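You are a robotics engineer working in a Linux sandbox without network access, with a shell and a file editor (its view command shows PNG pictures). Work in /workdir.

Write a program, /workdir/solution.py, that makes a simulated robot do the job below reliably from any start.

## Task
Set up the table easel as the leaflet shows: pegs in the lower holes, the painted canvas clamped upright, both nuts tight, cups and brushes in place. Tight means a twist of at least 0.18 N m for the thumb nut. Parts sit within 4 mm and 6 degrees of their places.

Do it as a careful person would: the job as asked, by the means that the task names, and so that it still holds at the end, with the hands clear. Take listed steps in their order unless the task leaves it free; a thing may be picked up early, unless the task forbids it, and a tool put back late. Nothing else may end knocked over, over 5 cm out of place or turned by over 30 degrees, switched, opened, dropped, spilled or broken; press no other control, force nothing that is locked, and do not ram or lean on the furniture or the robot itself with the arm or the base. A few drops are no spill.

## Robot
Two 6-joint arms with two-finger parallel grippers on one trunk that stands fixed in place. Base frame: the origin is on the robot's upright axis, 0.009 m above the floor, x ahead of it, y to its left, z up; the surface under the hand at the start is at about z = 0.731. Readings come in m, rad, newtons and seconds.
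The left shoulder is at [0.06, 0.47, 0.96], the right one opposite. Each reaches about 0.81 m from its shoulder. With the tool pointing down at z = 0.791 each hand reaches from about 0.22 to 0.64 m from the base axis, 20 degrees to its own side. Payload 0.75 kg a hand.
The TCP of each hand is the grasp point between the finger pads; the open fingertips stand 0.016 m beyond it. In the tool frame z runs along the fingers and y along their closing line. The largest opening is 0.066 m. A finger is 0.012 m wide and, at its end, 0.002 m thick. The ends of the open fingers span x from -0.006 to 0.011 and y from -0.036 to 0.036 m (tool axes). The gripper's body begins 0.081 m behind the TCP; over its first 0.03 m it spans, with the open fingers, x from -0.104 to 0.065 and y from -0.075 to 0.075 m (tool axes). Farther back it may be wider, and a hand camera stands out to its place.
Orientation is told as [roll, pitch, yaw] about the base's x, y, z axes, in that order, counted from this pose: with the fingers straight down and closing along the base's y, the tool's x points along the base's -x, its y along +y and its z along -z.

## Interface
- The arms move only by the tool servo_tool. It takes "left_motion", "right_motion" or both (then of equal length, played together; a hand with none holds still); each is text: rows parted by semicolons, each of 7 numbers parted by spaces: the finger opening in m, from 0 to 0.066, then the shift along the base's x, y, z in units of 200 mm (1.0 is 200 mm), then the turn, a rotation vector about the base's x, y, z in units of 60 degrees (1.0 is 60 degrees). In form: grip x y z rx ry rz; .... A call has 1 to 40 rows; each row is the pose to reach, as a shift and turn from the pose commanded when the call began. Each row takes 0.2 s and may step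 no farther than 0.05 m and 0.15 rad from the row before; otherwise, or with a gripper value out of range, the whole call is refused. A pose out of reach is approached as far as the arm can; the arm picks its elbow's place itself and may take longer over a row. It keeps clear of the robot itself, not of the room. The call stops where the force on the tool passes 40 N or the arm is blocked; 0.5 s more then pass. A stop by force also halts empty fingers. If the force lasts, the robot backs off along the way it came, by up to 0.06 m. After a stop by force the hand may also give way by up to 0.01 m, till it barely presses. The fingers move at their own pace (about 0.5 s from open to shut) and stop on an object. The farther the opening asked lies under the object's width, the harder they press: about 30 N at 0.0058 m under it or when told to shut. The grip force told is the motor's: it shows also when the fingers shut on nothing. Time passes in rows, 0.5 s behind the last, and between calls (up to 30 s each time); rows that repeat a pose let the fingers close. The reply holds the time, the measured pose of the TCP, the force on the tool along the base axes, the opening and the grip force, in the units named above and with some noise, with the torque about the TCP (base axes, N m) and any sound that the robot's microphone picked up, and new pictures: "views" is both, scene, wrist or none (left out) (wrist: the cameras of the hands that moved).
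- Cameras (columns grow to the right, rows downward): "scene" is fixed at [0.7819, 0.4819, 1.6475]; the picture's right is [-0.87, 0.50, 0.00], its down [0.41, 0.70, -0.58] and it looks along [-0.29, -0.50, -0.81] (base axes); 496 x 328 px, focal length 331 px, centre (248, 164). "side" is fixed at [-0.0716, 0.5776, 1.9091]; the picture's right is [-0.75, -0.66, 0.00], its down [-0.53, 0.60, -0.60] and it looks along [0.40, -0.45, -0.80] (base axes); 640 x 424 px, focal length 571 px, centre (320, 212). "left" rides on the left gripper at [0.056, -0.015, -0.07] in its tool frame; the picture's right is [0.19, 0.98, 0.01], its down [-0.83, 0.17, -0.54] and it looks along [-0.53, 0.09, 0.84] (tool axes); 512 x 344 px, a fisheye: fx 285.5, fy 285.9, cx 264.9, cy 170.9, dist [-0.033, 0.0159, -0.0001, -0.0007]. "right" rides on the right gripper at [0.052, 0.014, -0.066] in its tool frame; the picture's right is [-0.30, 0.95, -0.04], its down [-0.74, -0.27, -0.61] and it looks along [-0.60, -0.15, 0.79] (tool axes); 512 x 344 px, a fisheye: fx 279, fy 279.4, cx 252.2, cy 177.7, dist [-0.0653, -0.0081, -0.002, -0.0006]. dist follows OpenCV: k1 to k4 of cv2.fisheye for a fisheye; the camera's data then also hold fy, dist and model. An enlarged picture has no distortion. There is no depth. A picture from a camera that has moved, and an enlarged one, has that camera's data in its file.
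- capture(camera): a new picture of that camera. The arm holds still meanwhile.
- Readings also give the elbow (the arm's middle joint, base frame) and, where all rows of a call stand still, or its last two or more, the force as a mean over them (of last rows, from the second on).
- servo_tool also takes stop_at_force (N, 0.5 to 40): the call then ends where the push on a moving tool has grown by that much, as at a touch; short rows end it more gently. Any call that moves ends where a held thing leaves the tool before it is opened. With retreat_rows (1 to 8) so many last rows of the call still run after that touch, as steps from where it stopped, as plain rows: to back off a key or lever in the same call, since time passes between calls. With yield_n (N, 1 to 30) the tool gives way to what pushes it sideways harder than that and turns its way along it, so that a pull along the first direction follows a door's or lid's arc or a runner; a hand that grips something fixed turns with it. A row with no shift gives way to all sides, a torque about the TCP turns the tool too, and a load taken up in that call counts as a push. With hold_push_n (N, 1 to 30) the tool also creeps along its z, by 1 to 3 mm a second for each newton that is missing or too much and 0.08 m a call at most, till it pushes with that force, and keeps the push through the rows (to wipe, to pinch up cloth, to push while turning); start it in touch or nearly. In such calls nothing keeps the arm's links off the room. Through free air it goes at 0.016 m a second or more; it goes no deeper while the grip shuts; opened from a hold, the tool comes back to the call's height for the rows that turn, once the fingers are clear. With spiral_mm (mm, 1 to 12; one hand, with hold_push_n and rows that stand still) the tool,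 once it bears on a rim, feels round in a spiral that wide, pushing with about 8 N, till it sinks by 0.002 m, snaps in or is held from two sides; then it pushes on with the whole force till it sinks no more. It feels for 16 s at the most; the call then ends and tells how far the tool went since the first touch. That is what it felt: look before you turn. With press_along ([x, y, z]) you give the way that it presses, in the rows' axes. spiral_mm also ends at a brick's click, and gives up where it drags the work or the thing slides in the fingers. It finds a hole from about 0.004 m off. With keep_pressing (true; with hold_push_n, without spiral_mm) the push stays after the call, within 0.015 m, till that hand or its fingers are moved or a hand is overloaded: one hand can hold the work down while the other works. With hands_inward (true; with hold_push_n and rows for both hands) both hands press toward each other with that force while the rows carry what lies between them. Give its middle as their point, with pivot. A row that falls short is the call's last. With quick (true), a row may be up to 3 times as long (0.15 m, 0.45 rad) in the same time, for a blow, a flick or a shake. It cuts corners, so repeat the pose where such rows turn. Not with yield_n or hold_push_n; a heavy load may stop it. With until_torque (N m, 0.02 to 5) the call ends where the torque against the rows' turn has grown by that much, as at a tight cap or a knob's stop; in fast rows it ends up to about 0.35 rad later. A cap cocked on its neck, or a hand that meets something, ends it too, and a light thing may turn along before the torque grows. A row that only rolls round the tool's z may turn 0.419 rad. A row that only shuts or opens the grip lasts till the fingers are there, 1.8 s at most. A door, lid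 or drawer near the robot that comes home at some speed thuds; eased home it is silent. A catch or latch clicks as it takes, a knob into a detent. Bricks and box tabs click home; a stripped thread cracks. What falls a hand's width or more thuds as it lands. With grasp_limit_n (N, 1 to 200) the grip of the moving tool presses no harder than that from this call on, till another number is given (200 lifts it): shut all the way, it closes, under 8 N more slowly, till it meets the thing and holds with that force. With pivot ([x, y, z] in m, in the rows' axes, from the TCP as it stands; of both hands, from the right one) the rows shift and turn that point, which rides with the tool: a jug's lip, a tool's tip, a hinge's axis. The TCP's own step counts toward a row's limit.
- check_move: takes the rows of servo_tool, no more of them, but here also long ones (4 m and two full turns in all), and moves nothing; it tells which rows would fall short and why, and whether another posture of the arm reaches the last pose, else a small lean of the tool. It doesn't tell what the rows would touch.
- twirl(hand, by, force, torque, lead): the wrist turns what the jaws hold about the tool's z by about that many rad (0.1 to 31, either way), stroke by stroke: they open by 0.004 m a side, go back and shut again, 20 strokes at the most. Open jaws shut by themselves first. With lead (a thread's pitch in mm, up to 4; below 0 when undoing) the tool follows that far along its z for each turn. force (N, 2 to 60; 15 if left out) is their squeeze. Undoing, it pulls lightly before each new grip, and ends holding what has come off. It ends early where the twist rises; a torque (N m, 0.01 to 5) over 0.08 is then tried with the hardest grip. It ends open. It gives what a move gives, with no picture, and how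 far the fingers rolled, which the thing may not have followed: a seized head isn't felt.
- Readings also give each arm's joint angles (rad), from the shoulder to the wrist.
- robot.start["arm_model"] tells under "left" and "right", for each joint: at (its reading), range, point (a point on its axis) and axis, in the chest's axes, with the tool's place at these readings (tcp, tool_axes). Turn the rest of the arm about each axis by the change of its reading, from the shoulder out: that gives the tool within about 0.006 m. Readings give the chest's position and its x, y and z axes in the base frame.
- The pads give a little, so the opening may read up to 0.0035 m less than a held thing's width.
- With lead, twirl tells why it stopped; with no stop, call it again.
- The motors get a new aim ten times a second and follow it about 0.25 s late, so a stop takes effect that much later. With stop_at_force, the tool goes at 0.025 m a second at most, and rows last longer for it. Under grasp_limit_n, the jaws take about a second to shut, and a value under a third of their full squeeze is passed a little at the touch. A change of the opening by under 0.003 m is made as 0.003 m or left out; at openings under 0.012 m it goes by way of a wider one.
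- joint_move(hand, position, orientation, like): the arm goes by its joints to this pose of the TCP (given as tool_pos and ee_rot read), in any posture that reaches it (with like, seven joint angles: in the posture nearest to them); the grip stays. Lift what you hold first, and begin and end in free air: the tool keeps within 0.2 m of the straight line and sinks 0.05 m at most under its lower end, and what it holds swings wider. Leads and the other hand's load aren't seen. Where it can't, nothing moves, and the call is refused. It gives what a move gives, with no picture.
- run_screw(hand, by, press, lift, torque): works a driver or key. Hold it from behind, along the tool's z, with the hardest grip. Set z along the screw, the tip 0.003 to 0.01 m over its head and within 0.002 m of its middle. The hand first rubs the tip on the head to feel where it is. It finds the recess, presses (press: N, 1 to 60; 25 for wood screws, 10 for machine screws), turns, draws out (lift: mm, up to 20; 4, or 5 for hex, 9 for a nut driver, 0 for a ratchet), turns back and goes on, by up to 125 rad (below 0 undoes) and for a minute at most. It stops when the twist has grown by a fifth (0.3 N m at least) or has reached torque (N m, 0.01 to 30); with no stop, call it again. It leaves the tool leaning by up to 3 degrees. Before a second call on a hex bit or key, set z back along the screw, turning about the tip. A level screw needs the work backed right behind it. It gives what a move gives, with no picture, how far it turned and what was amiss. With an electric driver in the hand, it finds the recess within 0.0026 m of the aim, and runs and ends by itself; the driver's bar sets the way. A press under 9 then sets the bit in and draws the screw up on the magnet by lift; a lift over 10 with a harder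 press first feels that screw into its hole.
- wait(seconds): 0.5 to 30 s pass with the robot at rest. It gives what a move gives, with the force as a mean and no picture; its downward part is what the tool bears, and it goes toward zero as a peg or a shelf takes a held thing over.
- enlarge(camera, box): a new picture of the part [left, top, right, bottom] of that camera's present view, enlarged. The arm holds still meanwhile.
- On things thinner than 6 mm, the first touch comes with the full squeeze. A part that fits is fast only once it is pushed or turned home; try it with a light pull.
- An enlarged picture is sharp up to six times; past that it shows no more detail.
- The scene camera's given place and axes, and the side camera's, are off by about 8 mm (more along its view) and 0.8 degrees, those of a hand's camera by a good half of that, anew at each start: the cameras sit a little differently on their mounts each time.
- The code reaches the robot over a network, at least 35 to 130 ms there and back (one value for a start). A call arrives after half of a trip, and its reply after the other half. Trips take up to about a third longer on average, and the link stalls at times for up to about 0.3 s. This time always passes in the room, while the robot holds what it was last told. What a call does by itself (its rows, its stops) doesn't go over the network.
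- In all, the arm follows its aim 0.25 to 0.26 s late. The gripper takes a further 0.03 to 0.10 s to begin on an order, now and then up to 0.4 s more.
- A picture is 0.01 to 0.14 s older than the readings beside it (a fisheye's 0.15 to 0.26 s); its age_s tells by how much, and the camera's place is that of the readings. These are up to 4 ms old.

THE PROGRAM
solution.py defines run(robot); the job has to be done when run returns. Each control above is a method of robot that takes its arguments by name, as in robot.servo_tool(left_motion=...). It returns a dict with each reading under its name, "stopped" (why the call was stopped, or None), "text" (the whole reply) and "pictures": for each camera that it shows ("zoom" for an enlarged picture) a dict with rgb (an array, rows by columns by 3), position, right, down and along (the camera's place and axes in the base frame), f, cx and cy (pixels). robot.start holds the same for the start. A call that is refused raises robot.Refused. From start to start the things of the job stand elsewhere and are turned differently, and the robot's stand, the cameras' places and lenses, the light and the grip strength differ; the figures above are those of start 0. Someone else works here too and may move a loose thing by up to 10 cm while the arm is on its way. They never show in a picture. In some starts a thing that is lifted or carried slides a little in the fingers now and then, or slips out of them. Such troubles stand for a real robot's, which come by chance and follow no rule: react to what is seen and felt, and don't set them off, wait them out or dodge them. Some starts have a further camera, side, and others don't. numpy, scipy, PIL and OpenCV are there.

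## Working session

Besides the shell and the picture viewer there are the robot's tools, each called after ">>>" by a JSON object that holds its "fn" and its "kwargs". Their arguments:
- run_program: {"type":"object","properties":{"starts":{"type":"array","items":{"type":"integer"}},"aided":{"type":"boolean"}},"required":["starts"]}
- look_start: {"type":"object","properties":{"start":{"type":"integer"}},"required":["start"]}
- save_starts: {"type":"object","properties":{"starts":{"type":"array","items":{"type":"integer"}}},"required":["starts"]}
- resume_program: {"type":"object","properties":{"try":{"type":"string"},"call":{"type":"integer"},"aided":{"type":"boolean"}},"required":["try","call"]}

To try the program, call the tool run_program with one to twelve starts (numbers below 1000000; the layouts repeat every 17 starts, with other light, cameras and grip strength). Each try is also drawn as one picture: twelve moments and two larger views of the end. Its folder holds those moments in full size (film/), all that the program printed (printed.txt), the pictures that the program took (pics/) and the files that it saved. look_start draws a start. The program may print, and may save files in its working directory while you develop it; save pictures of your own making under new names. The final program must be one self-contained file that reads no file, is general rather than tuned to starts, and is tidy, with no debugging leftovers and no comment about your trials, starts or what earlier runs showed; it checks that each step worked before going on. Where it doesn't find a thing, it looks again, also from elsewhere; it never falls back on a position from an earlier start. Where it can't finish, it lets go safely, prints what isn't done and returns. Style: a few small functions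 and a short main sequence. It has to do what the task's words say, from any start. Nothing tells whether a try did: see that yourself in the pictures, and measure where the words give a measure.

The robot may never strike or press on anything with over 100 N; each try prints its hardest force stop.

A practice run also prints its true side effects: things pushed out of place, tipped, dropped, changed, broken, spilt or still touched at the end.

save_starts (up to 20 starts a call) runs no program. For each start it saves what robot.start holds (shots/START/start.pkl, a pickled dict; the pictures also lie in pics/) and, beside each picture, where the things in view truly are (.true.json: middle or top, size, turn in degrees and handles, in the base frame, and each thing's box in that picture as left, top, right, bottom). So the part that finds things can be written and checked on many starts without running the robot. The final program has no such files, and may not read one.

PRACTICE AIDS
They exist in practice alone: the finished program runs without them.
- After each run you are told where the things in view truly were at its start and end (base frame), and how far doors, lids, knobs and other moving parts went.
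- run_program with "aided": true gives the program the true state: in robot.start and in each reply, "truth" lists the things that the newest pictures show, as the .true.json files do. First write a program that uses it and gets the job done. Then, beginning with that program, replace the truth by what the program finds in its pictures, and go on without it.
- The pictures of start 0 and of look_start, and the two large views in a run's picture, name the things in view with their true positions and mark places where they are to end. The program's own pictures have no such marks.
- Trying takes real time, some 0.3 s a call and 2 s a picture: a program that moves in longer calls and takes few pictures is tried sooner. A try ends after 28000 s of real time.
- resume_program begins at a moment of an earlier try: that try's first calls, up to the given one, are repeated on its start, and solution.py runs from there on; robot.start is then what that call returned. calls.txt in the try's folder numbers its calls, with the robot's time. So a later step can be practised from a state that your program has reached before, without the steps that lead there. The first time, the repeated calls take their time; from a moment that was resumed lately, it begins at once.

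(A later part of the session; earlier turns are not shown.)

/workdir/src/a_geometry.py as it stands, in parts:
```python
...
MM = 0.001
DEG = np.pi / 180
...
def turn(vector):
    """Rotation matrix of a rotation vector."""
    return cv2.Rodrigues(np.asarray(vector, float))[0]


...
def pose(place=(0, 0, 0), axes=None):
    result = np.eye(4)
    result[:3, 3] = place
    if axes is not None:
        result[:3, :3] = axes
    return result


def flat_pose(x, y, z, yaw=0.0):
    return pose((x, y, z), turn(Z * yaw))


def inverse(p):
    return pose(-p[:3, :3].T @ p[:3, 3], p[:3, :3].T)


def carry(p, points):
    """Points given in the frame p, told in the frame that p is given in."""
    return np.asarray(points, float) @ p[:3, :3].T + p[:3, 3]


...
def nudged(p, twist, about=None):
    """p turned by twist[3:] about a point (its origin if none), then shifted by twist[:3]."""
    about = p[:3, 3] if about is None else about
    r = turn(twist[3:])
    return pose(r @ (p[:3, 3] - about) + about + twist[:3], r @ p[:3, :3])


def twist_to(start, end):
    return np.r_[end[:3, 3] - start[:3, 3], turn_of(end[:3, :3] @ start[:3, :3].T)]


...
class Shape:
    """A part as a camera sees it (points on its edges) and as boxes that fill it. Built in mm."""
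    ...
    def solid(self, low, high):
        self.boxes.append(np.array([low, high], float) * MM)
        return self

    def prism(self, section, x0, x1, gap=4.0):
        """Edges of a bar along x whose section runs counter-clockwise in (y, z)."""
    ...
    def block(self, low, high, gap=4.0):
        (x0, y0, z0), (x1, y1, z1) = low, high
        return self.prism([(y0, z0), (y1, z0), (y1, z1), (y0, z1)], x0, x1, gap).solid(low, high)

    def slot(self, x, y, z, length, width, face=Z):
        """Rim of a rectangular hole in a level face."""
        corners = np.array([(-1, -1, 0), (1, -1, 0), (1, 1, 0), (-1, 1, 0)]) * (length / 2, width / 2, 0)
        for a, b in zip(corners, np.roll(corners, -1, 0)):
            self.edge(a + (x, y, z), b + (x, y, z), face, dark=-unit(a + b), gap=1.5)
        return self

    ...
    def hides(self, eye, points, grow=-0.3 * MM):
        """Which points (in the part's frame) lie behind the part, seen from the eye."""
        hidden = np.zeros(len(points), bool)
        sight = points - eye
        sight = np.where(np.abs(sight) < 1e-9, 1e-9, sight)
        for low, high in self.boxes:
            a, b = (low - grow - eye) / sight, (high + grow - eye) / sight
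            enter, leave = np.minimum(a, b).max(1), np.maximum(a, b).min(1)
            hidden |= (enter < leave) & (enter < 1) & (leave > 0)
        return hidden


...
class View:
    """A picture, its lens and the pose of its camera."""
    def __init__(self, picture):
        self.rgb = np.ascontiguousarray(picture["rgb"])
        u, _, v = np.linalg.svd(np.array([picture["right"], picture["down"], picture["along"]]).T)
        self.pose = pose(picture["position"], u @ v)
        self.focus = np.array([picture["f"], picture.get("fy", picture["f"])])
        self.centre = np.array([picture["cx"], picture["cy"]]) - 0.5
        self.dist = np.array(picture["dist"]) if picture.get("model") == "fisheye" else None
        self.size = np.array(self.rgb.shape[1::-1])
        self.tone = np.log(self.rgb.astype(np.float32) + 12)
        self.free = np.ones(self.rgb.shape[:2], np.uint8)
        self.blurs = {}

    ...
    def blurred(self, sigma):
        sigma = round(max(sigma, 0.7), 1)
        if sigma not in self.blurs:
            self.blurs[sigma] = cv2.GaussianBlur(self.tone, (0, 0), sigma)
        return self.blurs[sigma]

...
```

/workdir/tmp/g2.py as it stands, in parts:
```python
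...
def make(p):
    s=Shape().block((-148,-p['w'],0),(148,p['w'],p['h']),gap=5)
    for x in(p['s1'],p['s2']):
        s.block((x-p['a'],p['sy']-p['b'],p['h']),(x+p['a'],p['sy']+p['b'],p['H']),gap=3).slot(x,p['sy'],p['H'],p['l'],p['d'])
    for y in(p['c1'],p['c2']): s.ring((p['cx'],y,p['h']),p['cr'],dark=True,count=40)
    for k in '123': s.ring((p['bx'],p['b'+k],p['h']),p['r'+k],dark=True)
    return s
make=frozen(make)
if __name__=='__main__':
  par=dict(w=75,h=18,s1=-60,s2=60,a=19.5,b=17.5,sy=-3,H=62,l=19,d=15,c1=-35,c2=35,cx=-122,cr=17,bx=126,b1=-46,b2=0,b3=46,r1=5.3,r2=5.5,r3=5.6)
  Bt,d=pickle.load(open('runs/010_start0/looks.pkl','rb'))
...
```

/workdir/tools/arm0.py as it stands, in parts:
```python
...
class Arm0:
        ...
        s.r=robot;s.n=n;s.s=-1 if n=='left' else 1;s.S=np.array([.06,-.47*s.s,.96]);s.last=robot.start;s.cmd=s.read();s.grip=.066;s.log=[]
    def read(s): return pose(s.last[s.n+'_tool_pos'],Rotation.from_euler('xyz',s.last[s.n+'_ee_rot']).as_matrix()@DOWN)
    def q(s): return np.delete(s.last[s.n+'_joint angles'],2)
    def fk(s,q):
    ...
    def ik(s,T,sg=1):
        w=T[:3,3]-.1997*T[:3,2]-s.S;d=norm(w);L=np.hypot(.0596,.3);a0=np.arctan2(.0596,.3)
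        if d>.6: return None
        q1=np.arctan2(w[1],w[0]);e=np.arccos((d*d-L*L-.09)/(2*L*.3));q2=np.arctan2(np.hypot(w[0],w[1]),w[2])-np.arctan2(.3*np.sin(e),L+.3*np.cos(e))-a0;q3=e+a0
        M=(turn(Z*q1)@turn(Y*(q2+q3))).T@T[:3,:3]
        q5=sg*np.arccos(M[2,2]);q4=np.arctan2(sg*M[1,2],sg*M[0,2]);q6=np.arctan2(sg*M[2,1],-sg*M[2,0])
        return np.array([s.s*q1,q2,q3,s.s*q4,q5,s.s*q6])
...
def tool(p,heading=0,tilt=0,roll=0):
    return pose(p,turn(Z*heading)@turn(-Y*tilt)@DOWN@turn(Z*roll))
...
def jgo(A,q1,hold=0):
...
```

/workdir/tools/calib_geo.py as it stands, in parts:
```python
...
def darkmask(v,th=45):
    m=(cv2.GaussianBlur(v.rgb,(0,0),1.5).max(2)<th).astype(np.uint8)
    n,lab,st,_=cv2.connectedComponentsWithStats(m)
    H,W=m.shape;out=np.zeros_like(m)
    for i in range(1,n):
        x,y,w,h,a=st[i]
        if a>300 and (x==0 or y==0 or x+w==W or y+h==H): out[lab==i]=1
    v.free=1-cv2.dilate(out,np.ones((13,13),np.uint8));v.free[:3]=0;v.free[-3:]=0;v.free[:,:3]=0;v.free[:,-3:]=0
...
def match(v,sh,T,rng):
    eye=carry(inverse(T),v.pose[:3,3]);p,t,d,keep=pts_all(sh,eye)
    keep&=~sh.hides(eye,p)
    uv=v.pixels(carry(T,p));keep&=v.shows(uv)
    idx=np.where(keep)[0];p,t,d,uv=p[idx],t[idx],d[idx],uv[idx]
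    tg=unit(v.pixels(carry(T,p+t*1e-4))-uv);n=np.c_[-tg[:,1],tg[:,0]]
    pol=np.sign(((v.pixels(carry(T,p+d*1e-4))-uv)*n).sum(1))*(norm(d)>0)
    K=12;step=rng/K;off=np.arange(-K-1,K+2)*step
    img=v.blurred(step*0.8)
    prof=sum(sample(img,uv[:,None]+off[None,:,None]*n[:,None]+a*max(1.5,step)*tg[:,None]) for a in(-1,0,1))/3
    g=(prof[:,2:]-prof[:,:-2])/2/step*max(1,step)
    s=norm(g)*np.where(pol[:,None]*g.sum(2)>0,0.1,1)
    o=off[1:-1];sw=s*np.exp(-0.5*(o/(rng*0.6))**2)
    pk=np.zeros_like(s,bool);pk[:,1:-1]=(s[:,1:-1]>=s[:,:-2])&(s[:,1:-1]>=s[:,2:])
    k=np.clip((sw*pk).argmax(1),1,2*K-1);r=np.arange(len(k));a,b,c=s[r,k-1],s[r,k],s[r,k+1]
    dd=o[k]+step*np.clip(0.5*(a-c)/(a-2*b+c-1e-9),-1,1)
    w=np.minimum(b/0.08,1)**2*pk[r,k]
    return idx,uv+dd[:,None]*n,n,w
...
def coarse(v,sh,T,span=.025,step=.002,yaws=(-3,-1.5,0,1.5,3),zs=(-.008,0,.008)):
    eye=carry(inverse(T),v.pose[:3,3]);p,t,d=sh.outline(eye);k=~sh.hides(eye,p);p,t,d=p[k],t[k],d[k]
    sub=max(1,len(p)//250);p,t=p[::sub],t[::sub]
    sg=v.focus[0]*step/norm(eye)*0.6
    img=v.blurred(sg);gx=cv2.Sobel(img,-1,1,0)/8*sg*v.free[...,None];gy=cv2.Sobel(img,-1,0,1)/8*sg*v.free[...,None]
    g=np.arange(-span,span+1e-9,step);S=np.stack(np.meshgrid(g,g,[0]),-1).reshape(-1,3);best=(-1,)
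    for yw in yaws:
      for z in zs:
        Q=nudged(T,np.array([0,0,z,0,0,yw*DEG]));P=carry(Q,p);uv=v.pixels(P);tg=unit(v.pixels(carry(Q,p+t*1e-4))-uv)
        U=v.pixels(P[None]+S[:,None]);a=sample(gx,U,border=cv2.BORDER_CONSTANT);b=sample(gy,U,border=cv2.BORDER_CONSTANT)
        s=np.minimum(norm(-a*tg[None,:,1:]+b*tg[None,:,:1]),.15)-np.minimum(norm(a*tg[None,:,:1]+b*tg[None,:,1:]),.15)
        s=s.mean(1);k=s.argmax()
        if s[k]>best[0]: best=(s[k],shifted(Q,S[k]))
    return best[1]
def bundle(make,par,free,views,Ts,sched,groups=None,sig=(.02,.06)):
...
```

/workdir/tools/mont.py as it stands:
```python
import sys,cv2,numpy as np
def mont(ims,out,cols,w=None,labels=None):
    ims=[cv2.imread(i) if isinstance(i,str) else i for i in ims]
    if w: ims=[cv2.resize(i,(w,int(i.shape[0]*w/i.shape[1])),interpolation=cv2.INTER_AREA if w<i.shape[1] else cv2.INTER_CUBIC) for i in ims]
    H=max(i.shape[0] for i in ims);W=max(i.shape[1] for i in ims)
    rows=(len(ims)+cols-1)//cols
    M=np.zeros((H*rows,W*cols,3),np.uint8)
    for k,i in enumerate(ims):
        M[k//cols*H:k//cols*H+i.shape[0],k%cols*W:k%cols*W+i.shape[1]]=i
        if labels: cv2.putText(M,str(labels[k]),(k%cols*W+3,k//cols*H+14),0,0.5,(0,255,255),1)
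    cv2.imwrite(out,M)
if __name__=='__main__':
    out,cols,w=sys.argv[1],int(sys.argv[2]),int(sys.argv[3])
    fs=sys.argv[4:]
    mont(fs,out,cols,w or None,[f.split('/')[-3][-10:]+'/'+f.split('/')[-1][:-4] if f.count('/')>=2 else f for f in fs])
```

View /workdir/tmp/m.png

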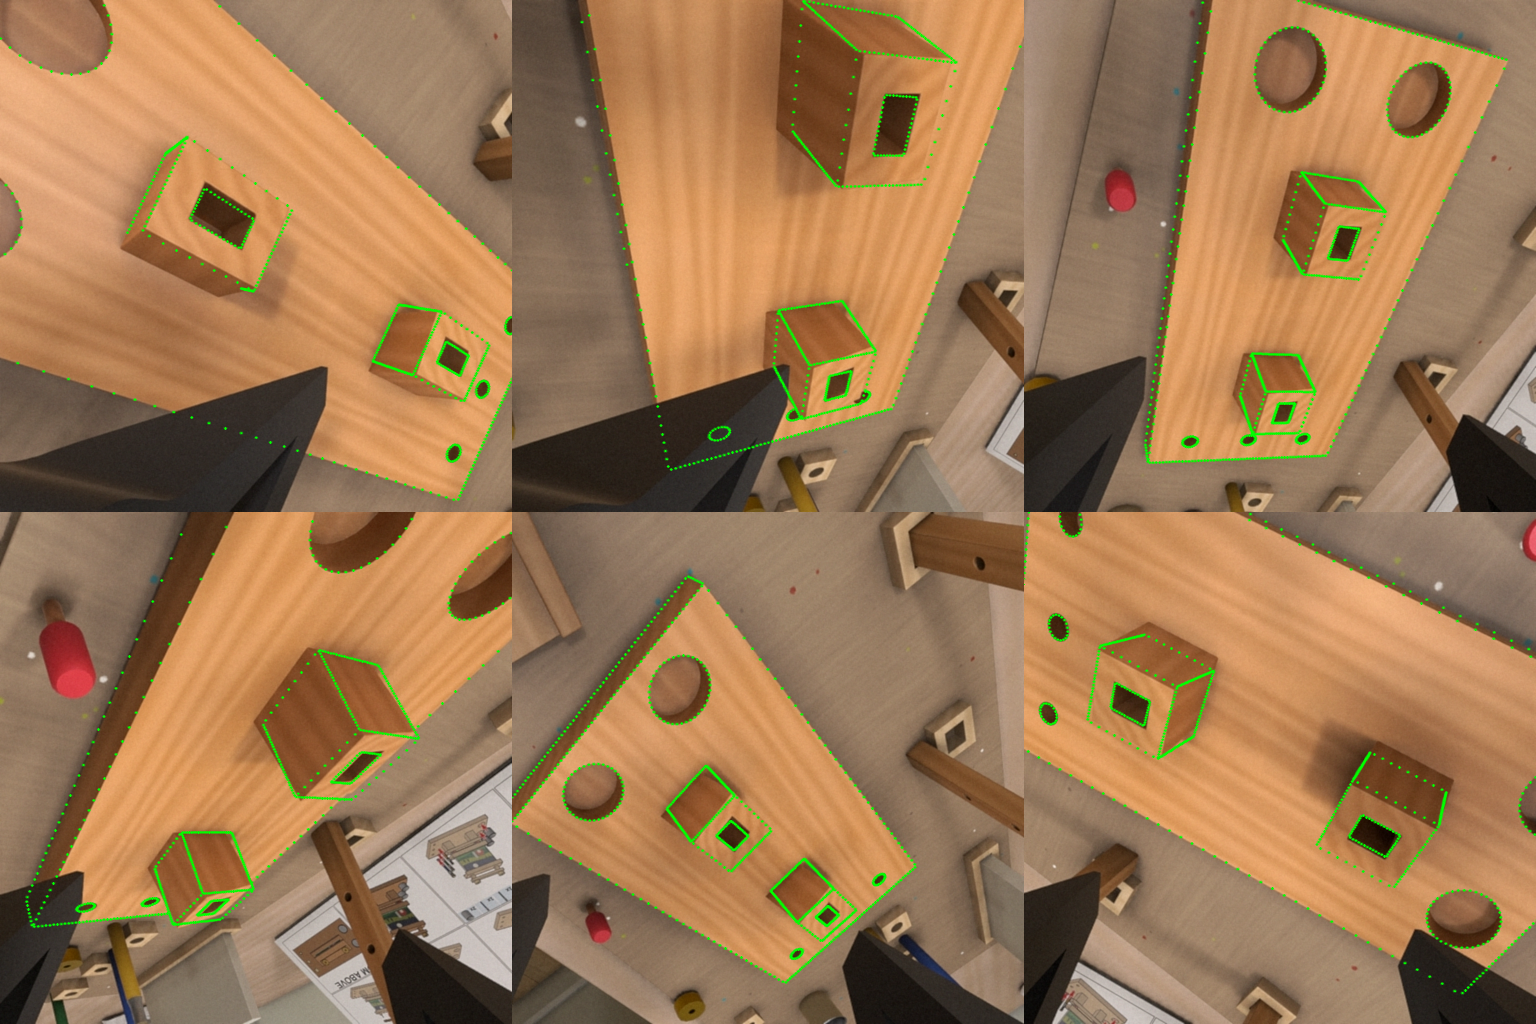

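```bash
cd /workdir; python3 - <<'EOF'
s=open('src/a_geometry.py').read()
s=s.replace('''        self.boxes.append(np.array([low, high], float) * MM)
        return self
''','''        low, high = np.array([low, high], float) * MM
        self.boxes.append((pose((low + high) / 2), (high - low) / 2))
        return self

    def join(self, other, at):
        rows = other.rows.copy()
        rows[:, :3] = carry(at, rows[:, :3])
        for column in (3, 6, 9, 13):
            rows[:, column:column + 3] = rows[:, column:column + 3] @ at[:3, :3].T
        self.rows = np.vstack([self.rows, rows])
        self.boxes += [(at @ middle, half) for middle, half in other.boxes]
        return self
''')
s=s.replace('''        sight = points - eye
        sight = np.where(np.abs(sight) < 1e-9, 1e-9, sight)
        for low, high in self.boxes:
            a, b = (low - grow - eye) / sight, (high + grow - eye) / sight
''','''        for middle, half in self.boxes:
            start = carry(inverse(middle), eye)
            sight = (points - eye) @ middle[:3, :3] + 1e-12
            a, b = (-half - grow - start) / sight, (half + grow - start) / sight
''')
open('src/a_geometry.py','w').write(s)
s=open('tmp/g2.py').read()
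s=s.replace('''        s.block((x-p['a'],p['sy']-p['b'],p['h']),(x+p['a'],p['sy']+p['b'],p['H']),gap=3).slot(x,p['sy'],p['H'],p['l'],p['d'])
''','''        t=np.tan(p['lean']*DEG);a,b,H=p['a'],p['b'],p['H']
        k=Shape().prism([(-b,-b*t),(b,b*t),(b,H),(-b,H)],-a,a,3).solid((-a,-b,0),(a,b,H)).slot(0,p['hy'],H,p['l'],p['d'])
        s.join(k,pose(np.array([x,p['sy'],p['h']])*MM,turn(-X*p['lean']*DEG)))
''').replace("h=18","h=20,lean=8,hy=0").replace("sy=-3,H=62","sy=-5,H=39").replace("a=19.5,b=17.5","a=19,b=17")
open('tmp/g2.py','w').write(s)
EOF
time python3 tmp/g2.py
```

```text
median resid [ 0.2   0.2   0.28  0.21  0.29  0.15  0.34  0.21  0.24  0.15  0.26  0.22  0.27  0.16  0.3   0.16  0.16  0.14  0.2   0.19  0.22  0.23  0.19  0.23  0.17  0.41  0.17  0.07
  0.21  0.14  0.15 -1.  ]
{'w': 75.0, 'h': 19.81, 'lean': 9.84, 'hy': 0.18, 's1': -60.11, 's2': 59.74, 'a': 18.82, 'b': 16.78, 'sy': -5.55, 'H': 37.84, 'l': 17.76, 'd': 13.71, 'c1': -34.96, 'c2': 34.93, 'cx': -121.95, 'cr': 16.92, 'bx': 125.84, 'b1': -45.96, 'b2': -0.15, 'b3': 45.93, 'r1': 5.76, 'r2': 5.61, 'r3': 5.53}
[ 1.819  -8.0803 -4.577  -0.6079  0.0849  1.5394]
[ 8.9939 -6.155  -0.8987 -0.3496 -0.329   1.8158]
[ 9.1473 -1.9201 -3.4873  0.1451 -0.3782  1.9606]
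[10.6806 -4.7994  1.3732 -0.4337 -0.2848  1.7539]
[-0.3707 -6.5772 -5.2033  0.0183  0.5418  1.5594]
[ 5.7076  4.464  -6.7299  0.7066  0.5127  1.7991]
[ 2.8075 -5.4018 -4.5947  0.2899  0.6336  1.4792]
[10.1513  2.4509 -1.0005  0.06   -0.1178  1.9566]
[ -1.0359 -15.0409  -1.7276  -3.348    0.5014   1.9095]
[  1.9993 -19.8026   0.5279  -3.6884   0.0799   1.0389]
[ 3.3955 -9.1208  0.3182 -3.4244 -0.2932  2.2   ]
[ -2.162  -17.3633  -1.9595  -3.6047   0.5978   1.4966]
[  1.7736 -12.2458  -2.1948  -3.6584  -0.0247   1.9877]
[ 12.5086 -17.8962  10.4443  -3.6385  -1.1468   0.9874]
[  6.6005 -17.9754   3.9501  -3.6251  -0.4512   1.1719]
[ 13.4451 -16.0711  12.8585  -3.3903  -1.2017   1.1914]
real	0m30.166s
user	0m40.458s
sys	0m0.738s
```

View /workdir/tmp/m.png

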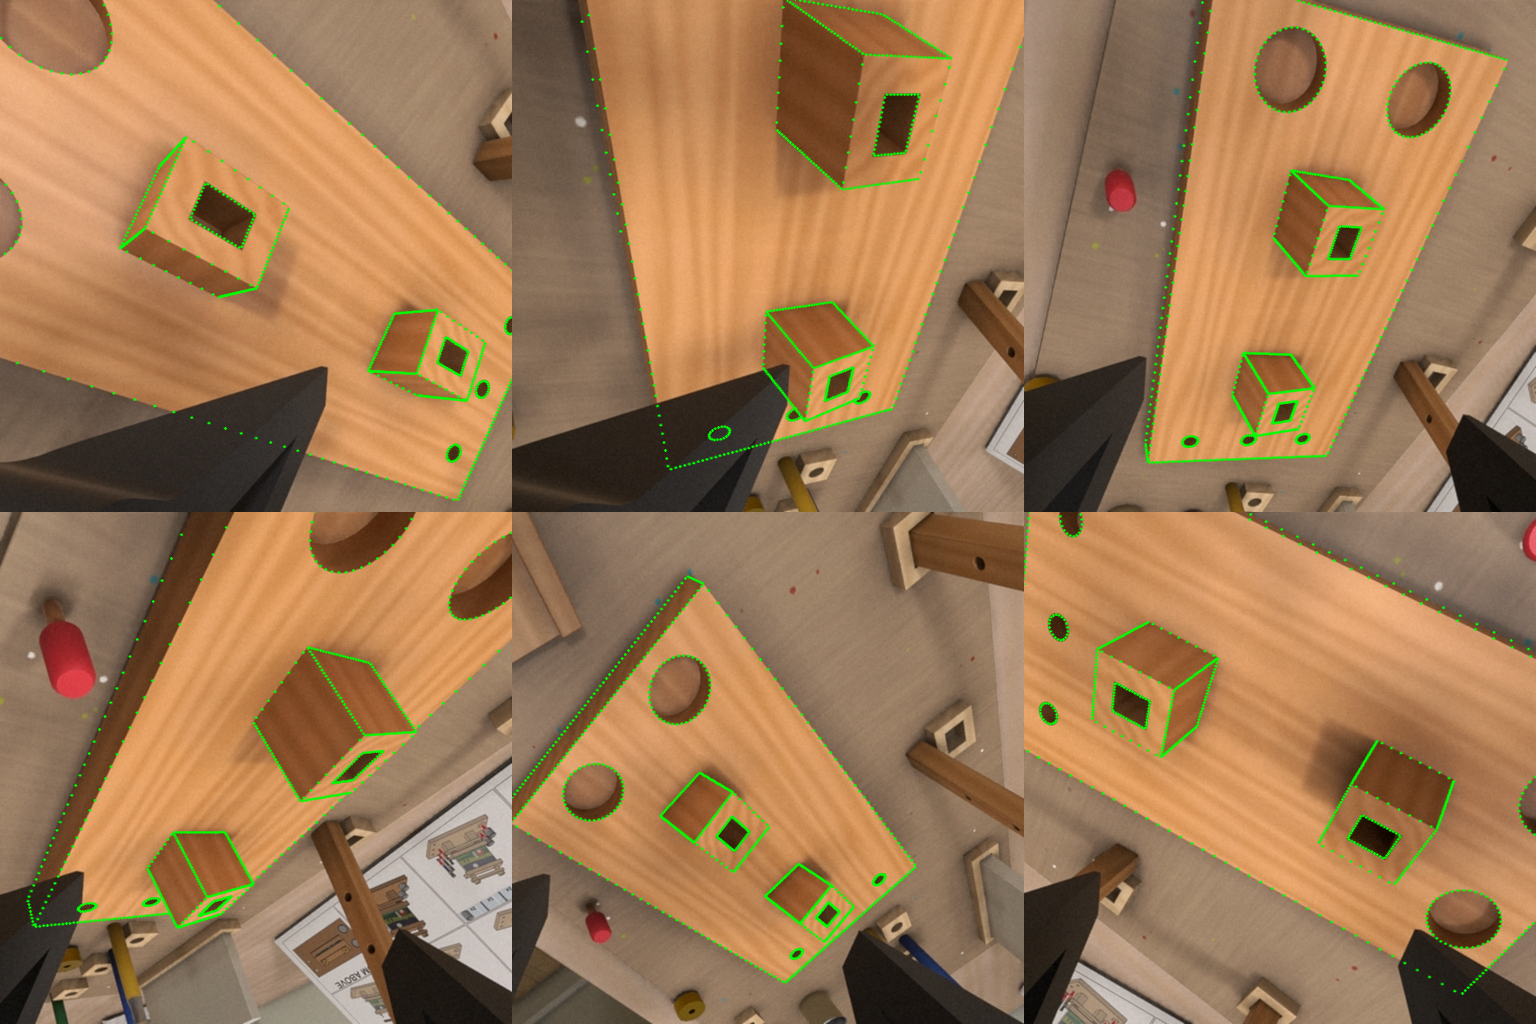

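```bash
cd /workdir; sed -i 's/self.tone = np.log(self.rgb.astype(np.float32) + 12)/self.tone = self.rgb.astype(np.float32)/' src/a_geometry.py
python3 - <<'EOF'
s=open('tools/calib_geo.py').read()
s=s.replace("g=(prof[:,2:]-prof[:,:-2])/2/step*max(1,step)","g=(prof[:,2:]-prof[:,:-2])/2/step*max(1,step)/(prof.mean((1,2),keepdims=True)+12)")
s=s.replace("img=v.blurred(sg);gx","img=np.log(v.blurred(sg)+12);gx")
open('tools/calib_geo.py','w').write(s)
EOF
sed -i 's/h=20,lean=8/h=22,lean=10/; s/H=39/H=38/' tmp/g2.py; python3 tmp/g2.py | sed -n 3p
cat > tmp/g3.py <<'EOF'
import sys;sys.path[:0]=['/workdir/src','/workdir/tools','/workdir/tmp']
from calib_geo import *
from g2 import make
par=pickle.load(open('tmp/base.pkl','rb'))[0]
res={}
for run in ('010_start0','010_start17','010_start3'):
  Bt,d=pickle.load(open(f'runs/{run}/looks.pkl','rb'))
  B=flat_pose(*Bt['centre'][:2],Bt['foot_top_z'][0],Bt['yaw']*DEG);out=[]
  for o in d:
    vs=[View(p) for p in o[2]]
    for v in vs: darkmask(v)
    T=coarse(vs[0],make(par),B,span=.03,step=.003)
    import io,contextlib
    f=io.StringIO()
    with contextlib.redirect_stdout(f): _,Ts=bundle(make,par,[],vs,[T],[(10,0),(8,0),(6,0),(4,0),(3,0),(2,0)],[0]*len(vs))
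    med=float(f.getvalue().split('[')[1].split(']')[0].split()[0])
    out.append((o[0],o[1],o[3],vs[0].pose,inverse(Ts[0])@vs[0].pose,med))
  res[run]=(B,out);print(run,[o[-1] for o in out])
pickle.dump(res,open('tmp/cams.pkl','wb'))
EOF
time python3 tmp/g3.py
```

```text
{'w': 75.0, 'h': 20.22, 'lean': 9.89, 'hy': 0.11, 's1': -60.16, 's2': 59.69, 'a': 18.84, 'b': 16.82, 'sy': -5.63, 'H': 37.94, 'l': 18.19, 'd': 14.13, 'c1': -34.99, 'c2': 34.95, 'cx': -122.01, 'cr': 17.01, 'bx': 125.91, 'b1': -45.96, 'b2': -0.04, 'b3': 46.01, 'r1': 5.96, 'r2': 5.89, 'r3': 5.81}
010_start0 [0.17, 0.17, 0.16, 0.23, 0.18, 0.17, 0.25, 0.21, 0.17, 0.26, 0.19, 0.16, 0.21, 0.17, 0.18, 0.19, 0.18, 0.17, 0.22, 0.15, 0.14, 0.22, 0.15, 0.16, 0.13, 0.16, 0.17, 0.17, 0.44, 0.18, 0.17, 0.17, 0.13, 0.15, 0.15, 0.14, 0.12, 0.17, 0.13, 0.19, 0.18, 0.16, 0.14, 0.14]
010_start17 [0.2, 0.14, 0.18, 0.22, 0.17, 0.16, 0.21, 0.16, 0.15, 0.21, 0.14, 0.15, 0.18, 0.15, 0.18, 0.23, 0.2, 0.22, 0.2, 0.16, 0.15, 0.19, 0.19, 0.15, 0.16, 0.17, 0.16, 0.16, 0.15, 0.19, 0.15, 0.17, 0.22, 0.15, 0.16, 0.15, 0.15, 0.18, 0.16, 0.19, 0.17, 0.14, 0.14, 0.22]
010_start3 [0.19, 0.15, 0.15, 0.19, 0.14, 0.17, 0.2, 0.17, 0.13, 0.21, 0.14, 0.18, 0.2, 0.17, 0.16, 0.17, 0.14, 0.17, 0.19, 0.14, 0.13, 0.2, 0.15, 0.11, 0.13, 0.15, 0.14, 0.18, 0.18, 0.12, 0.15, 0.16, 0.17, 0.13, 0.14, 0.16, 0.16, 0.22, 0.2, 0.19, 0.16, 0.14, 0.13, 0.18]
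real	1m59.707s
user	1m52.611s
sys	0m3.919s
```

```bash
cd /workdir; cat > tmp/g4.py <<'EOF'
import sys;sys.path[:0]=['/workdir/src','/workdir/tools','/workdir/tmp']
from calib_geo import *
from scipy.optimize import least_squares
np.set_printoptions(precision=2)
DOWN=np.diag([-1.,1,-1])
def fk(s,q,frames=False):
    S=np.array([.06,-.47*s,.96]);ax=[];R=turn(Z*s*q[0]);ax.append((S,Z*s));ax.append((S,R[:,1]));R=R@turn(Y*q[1]);p=S+R@(.0596,0,.3);ax.append((p,R[:,1]));R=R@turn(Y*q[2]);p=p+R@(0,0,.3)
    ax.append((p,R[:,2]*s));R=R@turn(Z*s*q[3]);ax.append((p,R[:,1]));R=R@turn(Y*q[4]);ax.append((p,R[:,2]*s));R=R@turn(Z*s*q[5]);T=pose(p+R@(0,0,.1997),R)
    return (T,ax) if frames else T
def grav(s,q):
    T,ax=fk(s,q,True);E=ax[2][0];W=ax[3][0];S=ax[0][0]
    ms=[(0.8,(S+E)/2+ (E-S)*.2,1),(0.9,(E+W)/2,2),(0.9,W+T[:3,2]*.08,5)]
    return np.array([sum(np.cross(c-p,-Z*9.8*m)@a for m,c,k in ms if k>=j) for j,(p,a) in enumerate(ax)])
res=pickle.load(open('tmp/cams.pkl','rb'))
if __name__=='__main__':
 for run,(B,out) in res.items():
  for n,s in(('left',-1),('right',1)):
    D=[o for o in out if o[0]==n and o[-1]<.3]
    Q=[np.delete(o[1][n+'_joint angles'],2) for o in D]
    Tr=[pose(o[1][n+'_tool_pos'],Rotation.from_euler('xyz',o[1][n+'_ee_rot']).as_matrix()@DOWN) for o in D]
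    M=inverse(Tr[0])@D[0][3]
    G=[grav(s,q) for q in Q]
    print(run,n,'fk-read rms',np.std([twist_to(fk(s,q),T) for q,T in zip(Q,Tr)],0)*1000)
    def model(v,kind,i):
        q=Q[i];T=D[i][3]@inverse(M)
        if 'j' in kind: T=fk(s,q+v[6:12]+('g' in kind)*G[i]*v[12:18]*.01)@inverse(fk(s,q))@T
        if 'w' in kind: T=nudged(T,v[18:24])
        if 'b' in kind: T=nudged(T,v[18:24],np.array([.06,-.47*s,.96]))
        return T@nudged(np.eye(4),v[:6])@M
    for kind in('','w','b','j','jg','jgw'):
        def f(v):
            r=[]
            for i,o in enumerate(D):
                C=model(v,kind,i);Ct=B@o[4];d=twist_to(inverse(C)@B,inverse(Ct)@B);r.append(d*np.repeat([1000,1000*.15],3))
            return np.r_[np.ravel(r),v*2]
        r=least_squares(f,np.zeros(24));e=r.fun[:-24].reshape(-1,6)
        print('  ',kind.ljust(4),'rms mm %.2f deg %.2f'%(np.sqrt((e[:,:3]**2).sum(1).mean()),np.sqrt((e[:,3:]**2).sum(1).mean())/150/DEG),'cam',r.x[:6]/np.repeat([MM,DEG],3),*(['dq',r.x[6:12]/DEG] if 'j' in kind else []),*(['g',r.x[12:18]*.01/DEG] if 'g' in kind else []),*(['w',r.x[18:]/np.repeat([MM,DEG],3)] if 'w' in kind or 'b' in kind else []))
EOF
time python3 tmp/g4.py
```

```text
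010_start0 left fk-read rms [0.36 0.27 0.26 0.77 0.92 1.03]
        rms mm 2.93 deg 0.68 cam [ 6.06 -1.37 -7.08  0.59 -0.19  1.53]
   w    rms mm 1.11 deg 0.36 cam [  6.04  -1.3  -15.56   0.33   0.     2.47] w [ 2.78 -2.12 -7.92 -0.91  0.39  0.57]
   b    rms mm 1.66 deg 0.34 cam [  6.19  -1.3  -15.34   0.38  -0.08   1.56] w [  5.12  -0.15 -11.25  -0.56   0.12  -0.3 ]
   j    rms mm 0.51 deg 0.22 cam [ 5.81 -0.97 -7.35  0.41  0.01  0.85] dq [-0.1  -0.17  0.43  0.51 -0.71 -1.13]
   jg   rms mm 0.46 deg 0.21 cam [ 5.74 -0.87 -6.73  0.4   0.04  2.45] dq [-0.11 -0.44  0.34  0.51 -0.78  0.46] g [0.   0.02 0.06 0.05 0.05 0.  ]
   jgw  rms mm 0.29 deg 0.09 cam [ 5.58 -1.28 -7.04  0.35  0.05  2.63] dq [ 0.19  0.3  -0.08  0.55 -0.64  1.03] g [ 0.   -0.02  0.03 -0.01  0.02 -0.  ] w [ 1.45  3.95  0.84 -0.02 -0.16 -0.18]
010_start0 right fk-read rms [0.27 0.28 0.33 1.31 0.73 1.02]
        rms mm 14.86 deg 2.54 cam [ 6.08 -0.29  5.32 -2.01  1.5   0.64]
   w    rms mm 2.56 deg 0.65 cam [-0.63 -2.5  -0.65  1.01 -0.62 -1.38] w [-4.58  7.48 -5.81  4.49  0.07 -3.06]
   b    rms mm 7.36 deg 0.72 cam [-6.06 -3.98 -4.07  0.58 -0.07  0.38] w [-14.72  18.83 -32.98   3.91  -0.05  -1.19]
   j    rms mm 1.71 deg 0.29 cam [ 0.64 -4.15  5.86 -0.05 -0.17 -6.19] dq [-0.3  -0.7   0.95  2.7  -2.7   6.96]
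   jg   rms mm 1.26 deg 0.28 cam [ 0.88 -3.36  6.51  0.11 -0.16 -3.57] dq [-0.28 -1.86  1.4   2.67 -2.91  4.35] g [ 0.    0.1  -0.01 -0.03  0.12  0.  ]
   jgw  rms mm 0.47 deg 0.17 cam [-1.08 -1.89  4.32  0.19 -0.21  1.14] dq [-1.16  0.19  0.12  2.55 -2.8  -1.17] g [ 0.   -0.   -0.08 -0.01 -0.06 -0.  ] w [-12.54   0.13  -0.15   0.     0.16  -0.03]
010_start17 left fk-read rms [0.31 0.29 0.44 1.26 1.15 0.83]
        rms mm 3.04 deg 0.75 cam [ 1.84 -1.04  1.71  0.55 -0.4   1.16]
   w    rms mm 1.11 deg 0.28 cam [ 1.7  -1.39 -3.07  0.1  -0.26  1.78] w [ 0.81 -0.87 -4.8  -0.98  0.25  0.56]
   b    rms mm 1.63 deg 0.24 cam [ 1.56 -1.3  -3.26  0.1  -0.29  1.21] w [  1.35   0.01 -10.92  -0.86   0.14  -0.05]
   j    rms mm 0.55 deg 0.19 cam [ 1.5  -0.75  2.28  0.24 -0.36 -0.89] dq [-0.09 -0.33  0.55  0.53 -0.75 -2.24]
   jg   rms mm 0.48 deg 0.17 cam [ 1.45 -0.87  2.76  0.23 -0.35 -2.25] dq [-0.1  -0.65  0.46  0.53 -0.81 -3.6 ] g [-0.    0.02  0.05  0.06  0.06  0.  ]
   jgw  rms mm 0.27 deg 0.09 cam [ 1.32 -1.52  1.8   0.15 -0.37 -1.89] dq [ 0.26 -0.05  0.17  0.47 -0.63 -3.07] g [ 0.   -0.   -0.01 -0.02  0.    0.  ] w [ 2.03  3.77 -0.57 -0.12  0.04  0.11]
010_start17 right fk-read rms [0.26 0.25 0.4  1.35 0.93 0.84]
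        rms mm 20.24 deg 3.02 cam [ 4.41 -0.26 -5.27 -1.19  1.42  1.03]
   w    rms mm 4.13 deg 0.81 cam [  1.5   -4.37 -14.88   0.83   0.    -1.57] w [-1.44  8.41 -9.2   4.43  0.95 -2.62]
   b    rms mm 8.31 deg 0.95 cam [ -3.68  -9.47 -16.22   0.73   0.8   -1.01] w [-18.95  25.84 -35.62   3.96   0.28  -2.2 ]
   j    rms mm 2.12 deg 0.50 cam [ 2.05 -4.03 -5.83 -0.24  0.19  8.82] dq [-0.24 -0.33  0.72  2.61 -2.65 -8.17]
   jg   rms mm 1.50 deg 0.47 cam [ 1.39 -3.55 -4.81 -0.2   0.24  0.31] dq [-0.22 -1.5   0.88  2.56 -2.89  0.37] g [ 0.    0.09  0.1  -0.06 -0.05  0.  ]
   jgw  rms mm 0.38 deg 0.20 cam [-0.89 -2.68 -3.8   0.11  0.24  1.34] dq [-1.25  1.17 -0.86  2.42 -2.72 -1.43] g [ 0.   -0.05  0.07 -0.07 -0.08  0.  ] w [-14.6   -0.55   3.3    0.25   0.04   0.1 ]
010_start3 left fk-read rms [0.27 0.23 0.4  1.12 0.96 0.97]
        rms mm 13.76 deg 2.45 cam [-4.39 -6.08  6.39 -0.36 -0.58 -0.34]
   w    rms mm 4.32 deg 0.96 cam [ -1.7   -3.99 -11.52   0.9   -0.08  -3.16] w [ -0.07 -12.68 -15.49  -0.7   -2.89  -2.28]
   b    rms mm 5.65 deg 0.94 cam [ -2.59  -5.53 -15.56   0.71   0.19  -1.79] w [ 10.9   -6.72 -40.15  -1.29  -2.26  -1.17]
   j    rms mm 0.90 deg 0.21 cam [-2.39 -3.32  6.43  0.36 -0.26  2.74] dq [ 1.06 -0.51  1.06 -1.34 -2.63  4.82]
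   jg   rms mm 0.78 deg 0.20 cam [-2.37 -3.31  6.73  0.34 -0.25  3.86] dq [ 1.07 -0.95  1.13 -1.35 -2.65  5.94] g [ 0.    0.04  0.    0.21 -0.02  0.  ]
   jgw  rms mm 0.44 deg 0.13 cam [-2.9  -2.56  5.02  0.37 -0.22  1.26] dq [ 0.87  0.29 -0.03 -1.31 -2.37  3.33] g [-0.   -0.01 -0.01  0.02 -0.07  0.  ] w [-4.14  2.6  -1.68  0.07 -0.03 -0.18]
010_start3 right fk-read rms [0.29 0.19 0.33 1.15 1.11 0.87]
        rms mm 5.39 deg 1.63 cam [-0.07 -0.44 -3.9   0.18 -0.4  -1.64]
   w    rms mm 1.73 deg 0.43 cam [-0.39 -2.94 -8.64 -0.01  0.75  0.25] w [-0.93  4.62 -4.51 -0.68 -1.91  1.98]
   b    rms mm 3.44 deg 0.42 cam [ 0.33 -1.99 -9.05  0.13  0.45 -0.87] w [  3.99  -0.01 -11.21  -0.48  -1.75   0.79]
   j    rms mm 0.68 deg 0.33 cam [ 0.73 -1.61 -5.73  0.14  0.38 -1.04] dq [ 0.78  0.1   0.21 -1.55 -1.01  0.39]
   jg   rms mm 0.67 deg 0.33 cam [ 0.72 -1.59 -5.43  0.15  0.39 -1.36] dq [ 0.79 -0.07  0.1  -1.56 -1.02  0.72] g [ 0.    0.01  0.04 -0.07  0.07  0.  ]
   jgw  rms mm 0.38 deg 0.14 cam [-0.35 -2.49 -6.5   0.15  0.27 -0.6 ] dq [-0.13  0.21  0.19 -1.46 -1.07 -0.79] g [-0.    0.   -0.01 -0.04  0.01  0.  ] w [-7.04  5.37 -0.19 -0.03 -0.13  0.07]
real	0m18.745s
user	0m18.273s
sys	0m0.097s
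```

```bash
cd /workdir; cat src/a_geometry.py tools/arm0.py > solution.py; cat >> solution.py <<'EOF'
import pickle
np.set_printoptions(precision=1,suppress=True,linewidth=170)
def run(robot):
    t0=time.time();log=[]
    for n in ('left','right'):
        A=Arm0(robot,n)
        T=tool([.33,-A.s*.3,1.03],0,0)
        A.last=robot.joint_move(hand=n,position=T[:3,3].tolist(),orientation=[0,0,0]);A.cmd=T
        print(n,'sync',twist_to(T,A.read())*1000,A.last['time_s'])
        for T in (tool([.33,-A.s*.3,.95],0,0),tool([.42,-A.s*.1,.93],A.s*.8,.2),tool([.45,-A.s*.05,1.1],A.s*.8,.6,1.5),tool([.40,-A.s*.05,.92],A.s*1.4,1.0,-1)):
            q=A.ik(T);jgo(A,q);e=lambda:(A.ik(A.cmd)-A.ik(A.read()))*1000
            o=[e()]
            for a,b,k in((0,.04,3),(.04,.05,2),(.05,-.01,3),(-.01,-.02,2),(-.02,.04,1)):
                A.rows([A.fk(q+(a+(b-a)*(i+1)/k)*np.array([1,1,-1,1,1,1])) for i in range(k)]);o.append(e()*np.array([1,1,-1,1,1,1]))
            print('q',q,'band',(o[2]-o[4])/2,'bias',(o[2]+o[4])/2,'fast',o[1]-o[2],o[3]-o[4],o[5]-o[2])
            log.append((n,q,o))
        jgo(A,A.ik(tool([.3,-A.s*.4,1.05])))
    print(time.time()-t0,A.last['time_s'])
    pickle.dump(log,open('log.pkl','wb'))
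EOF
```

```text
(no output)
```

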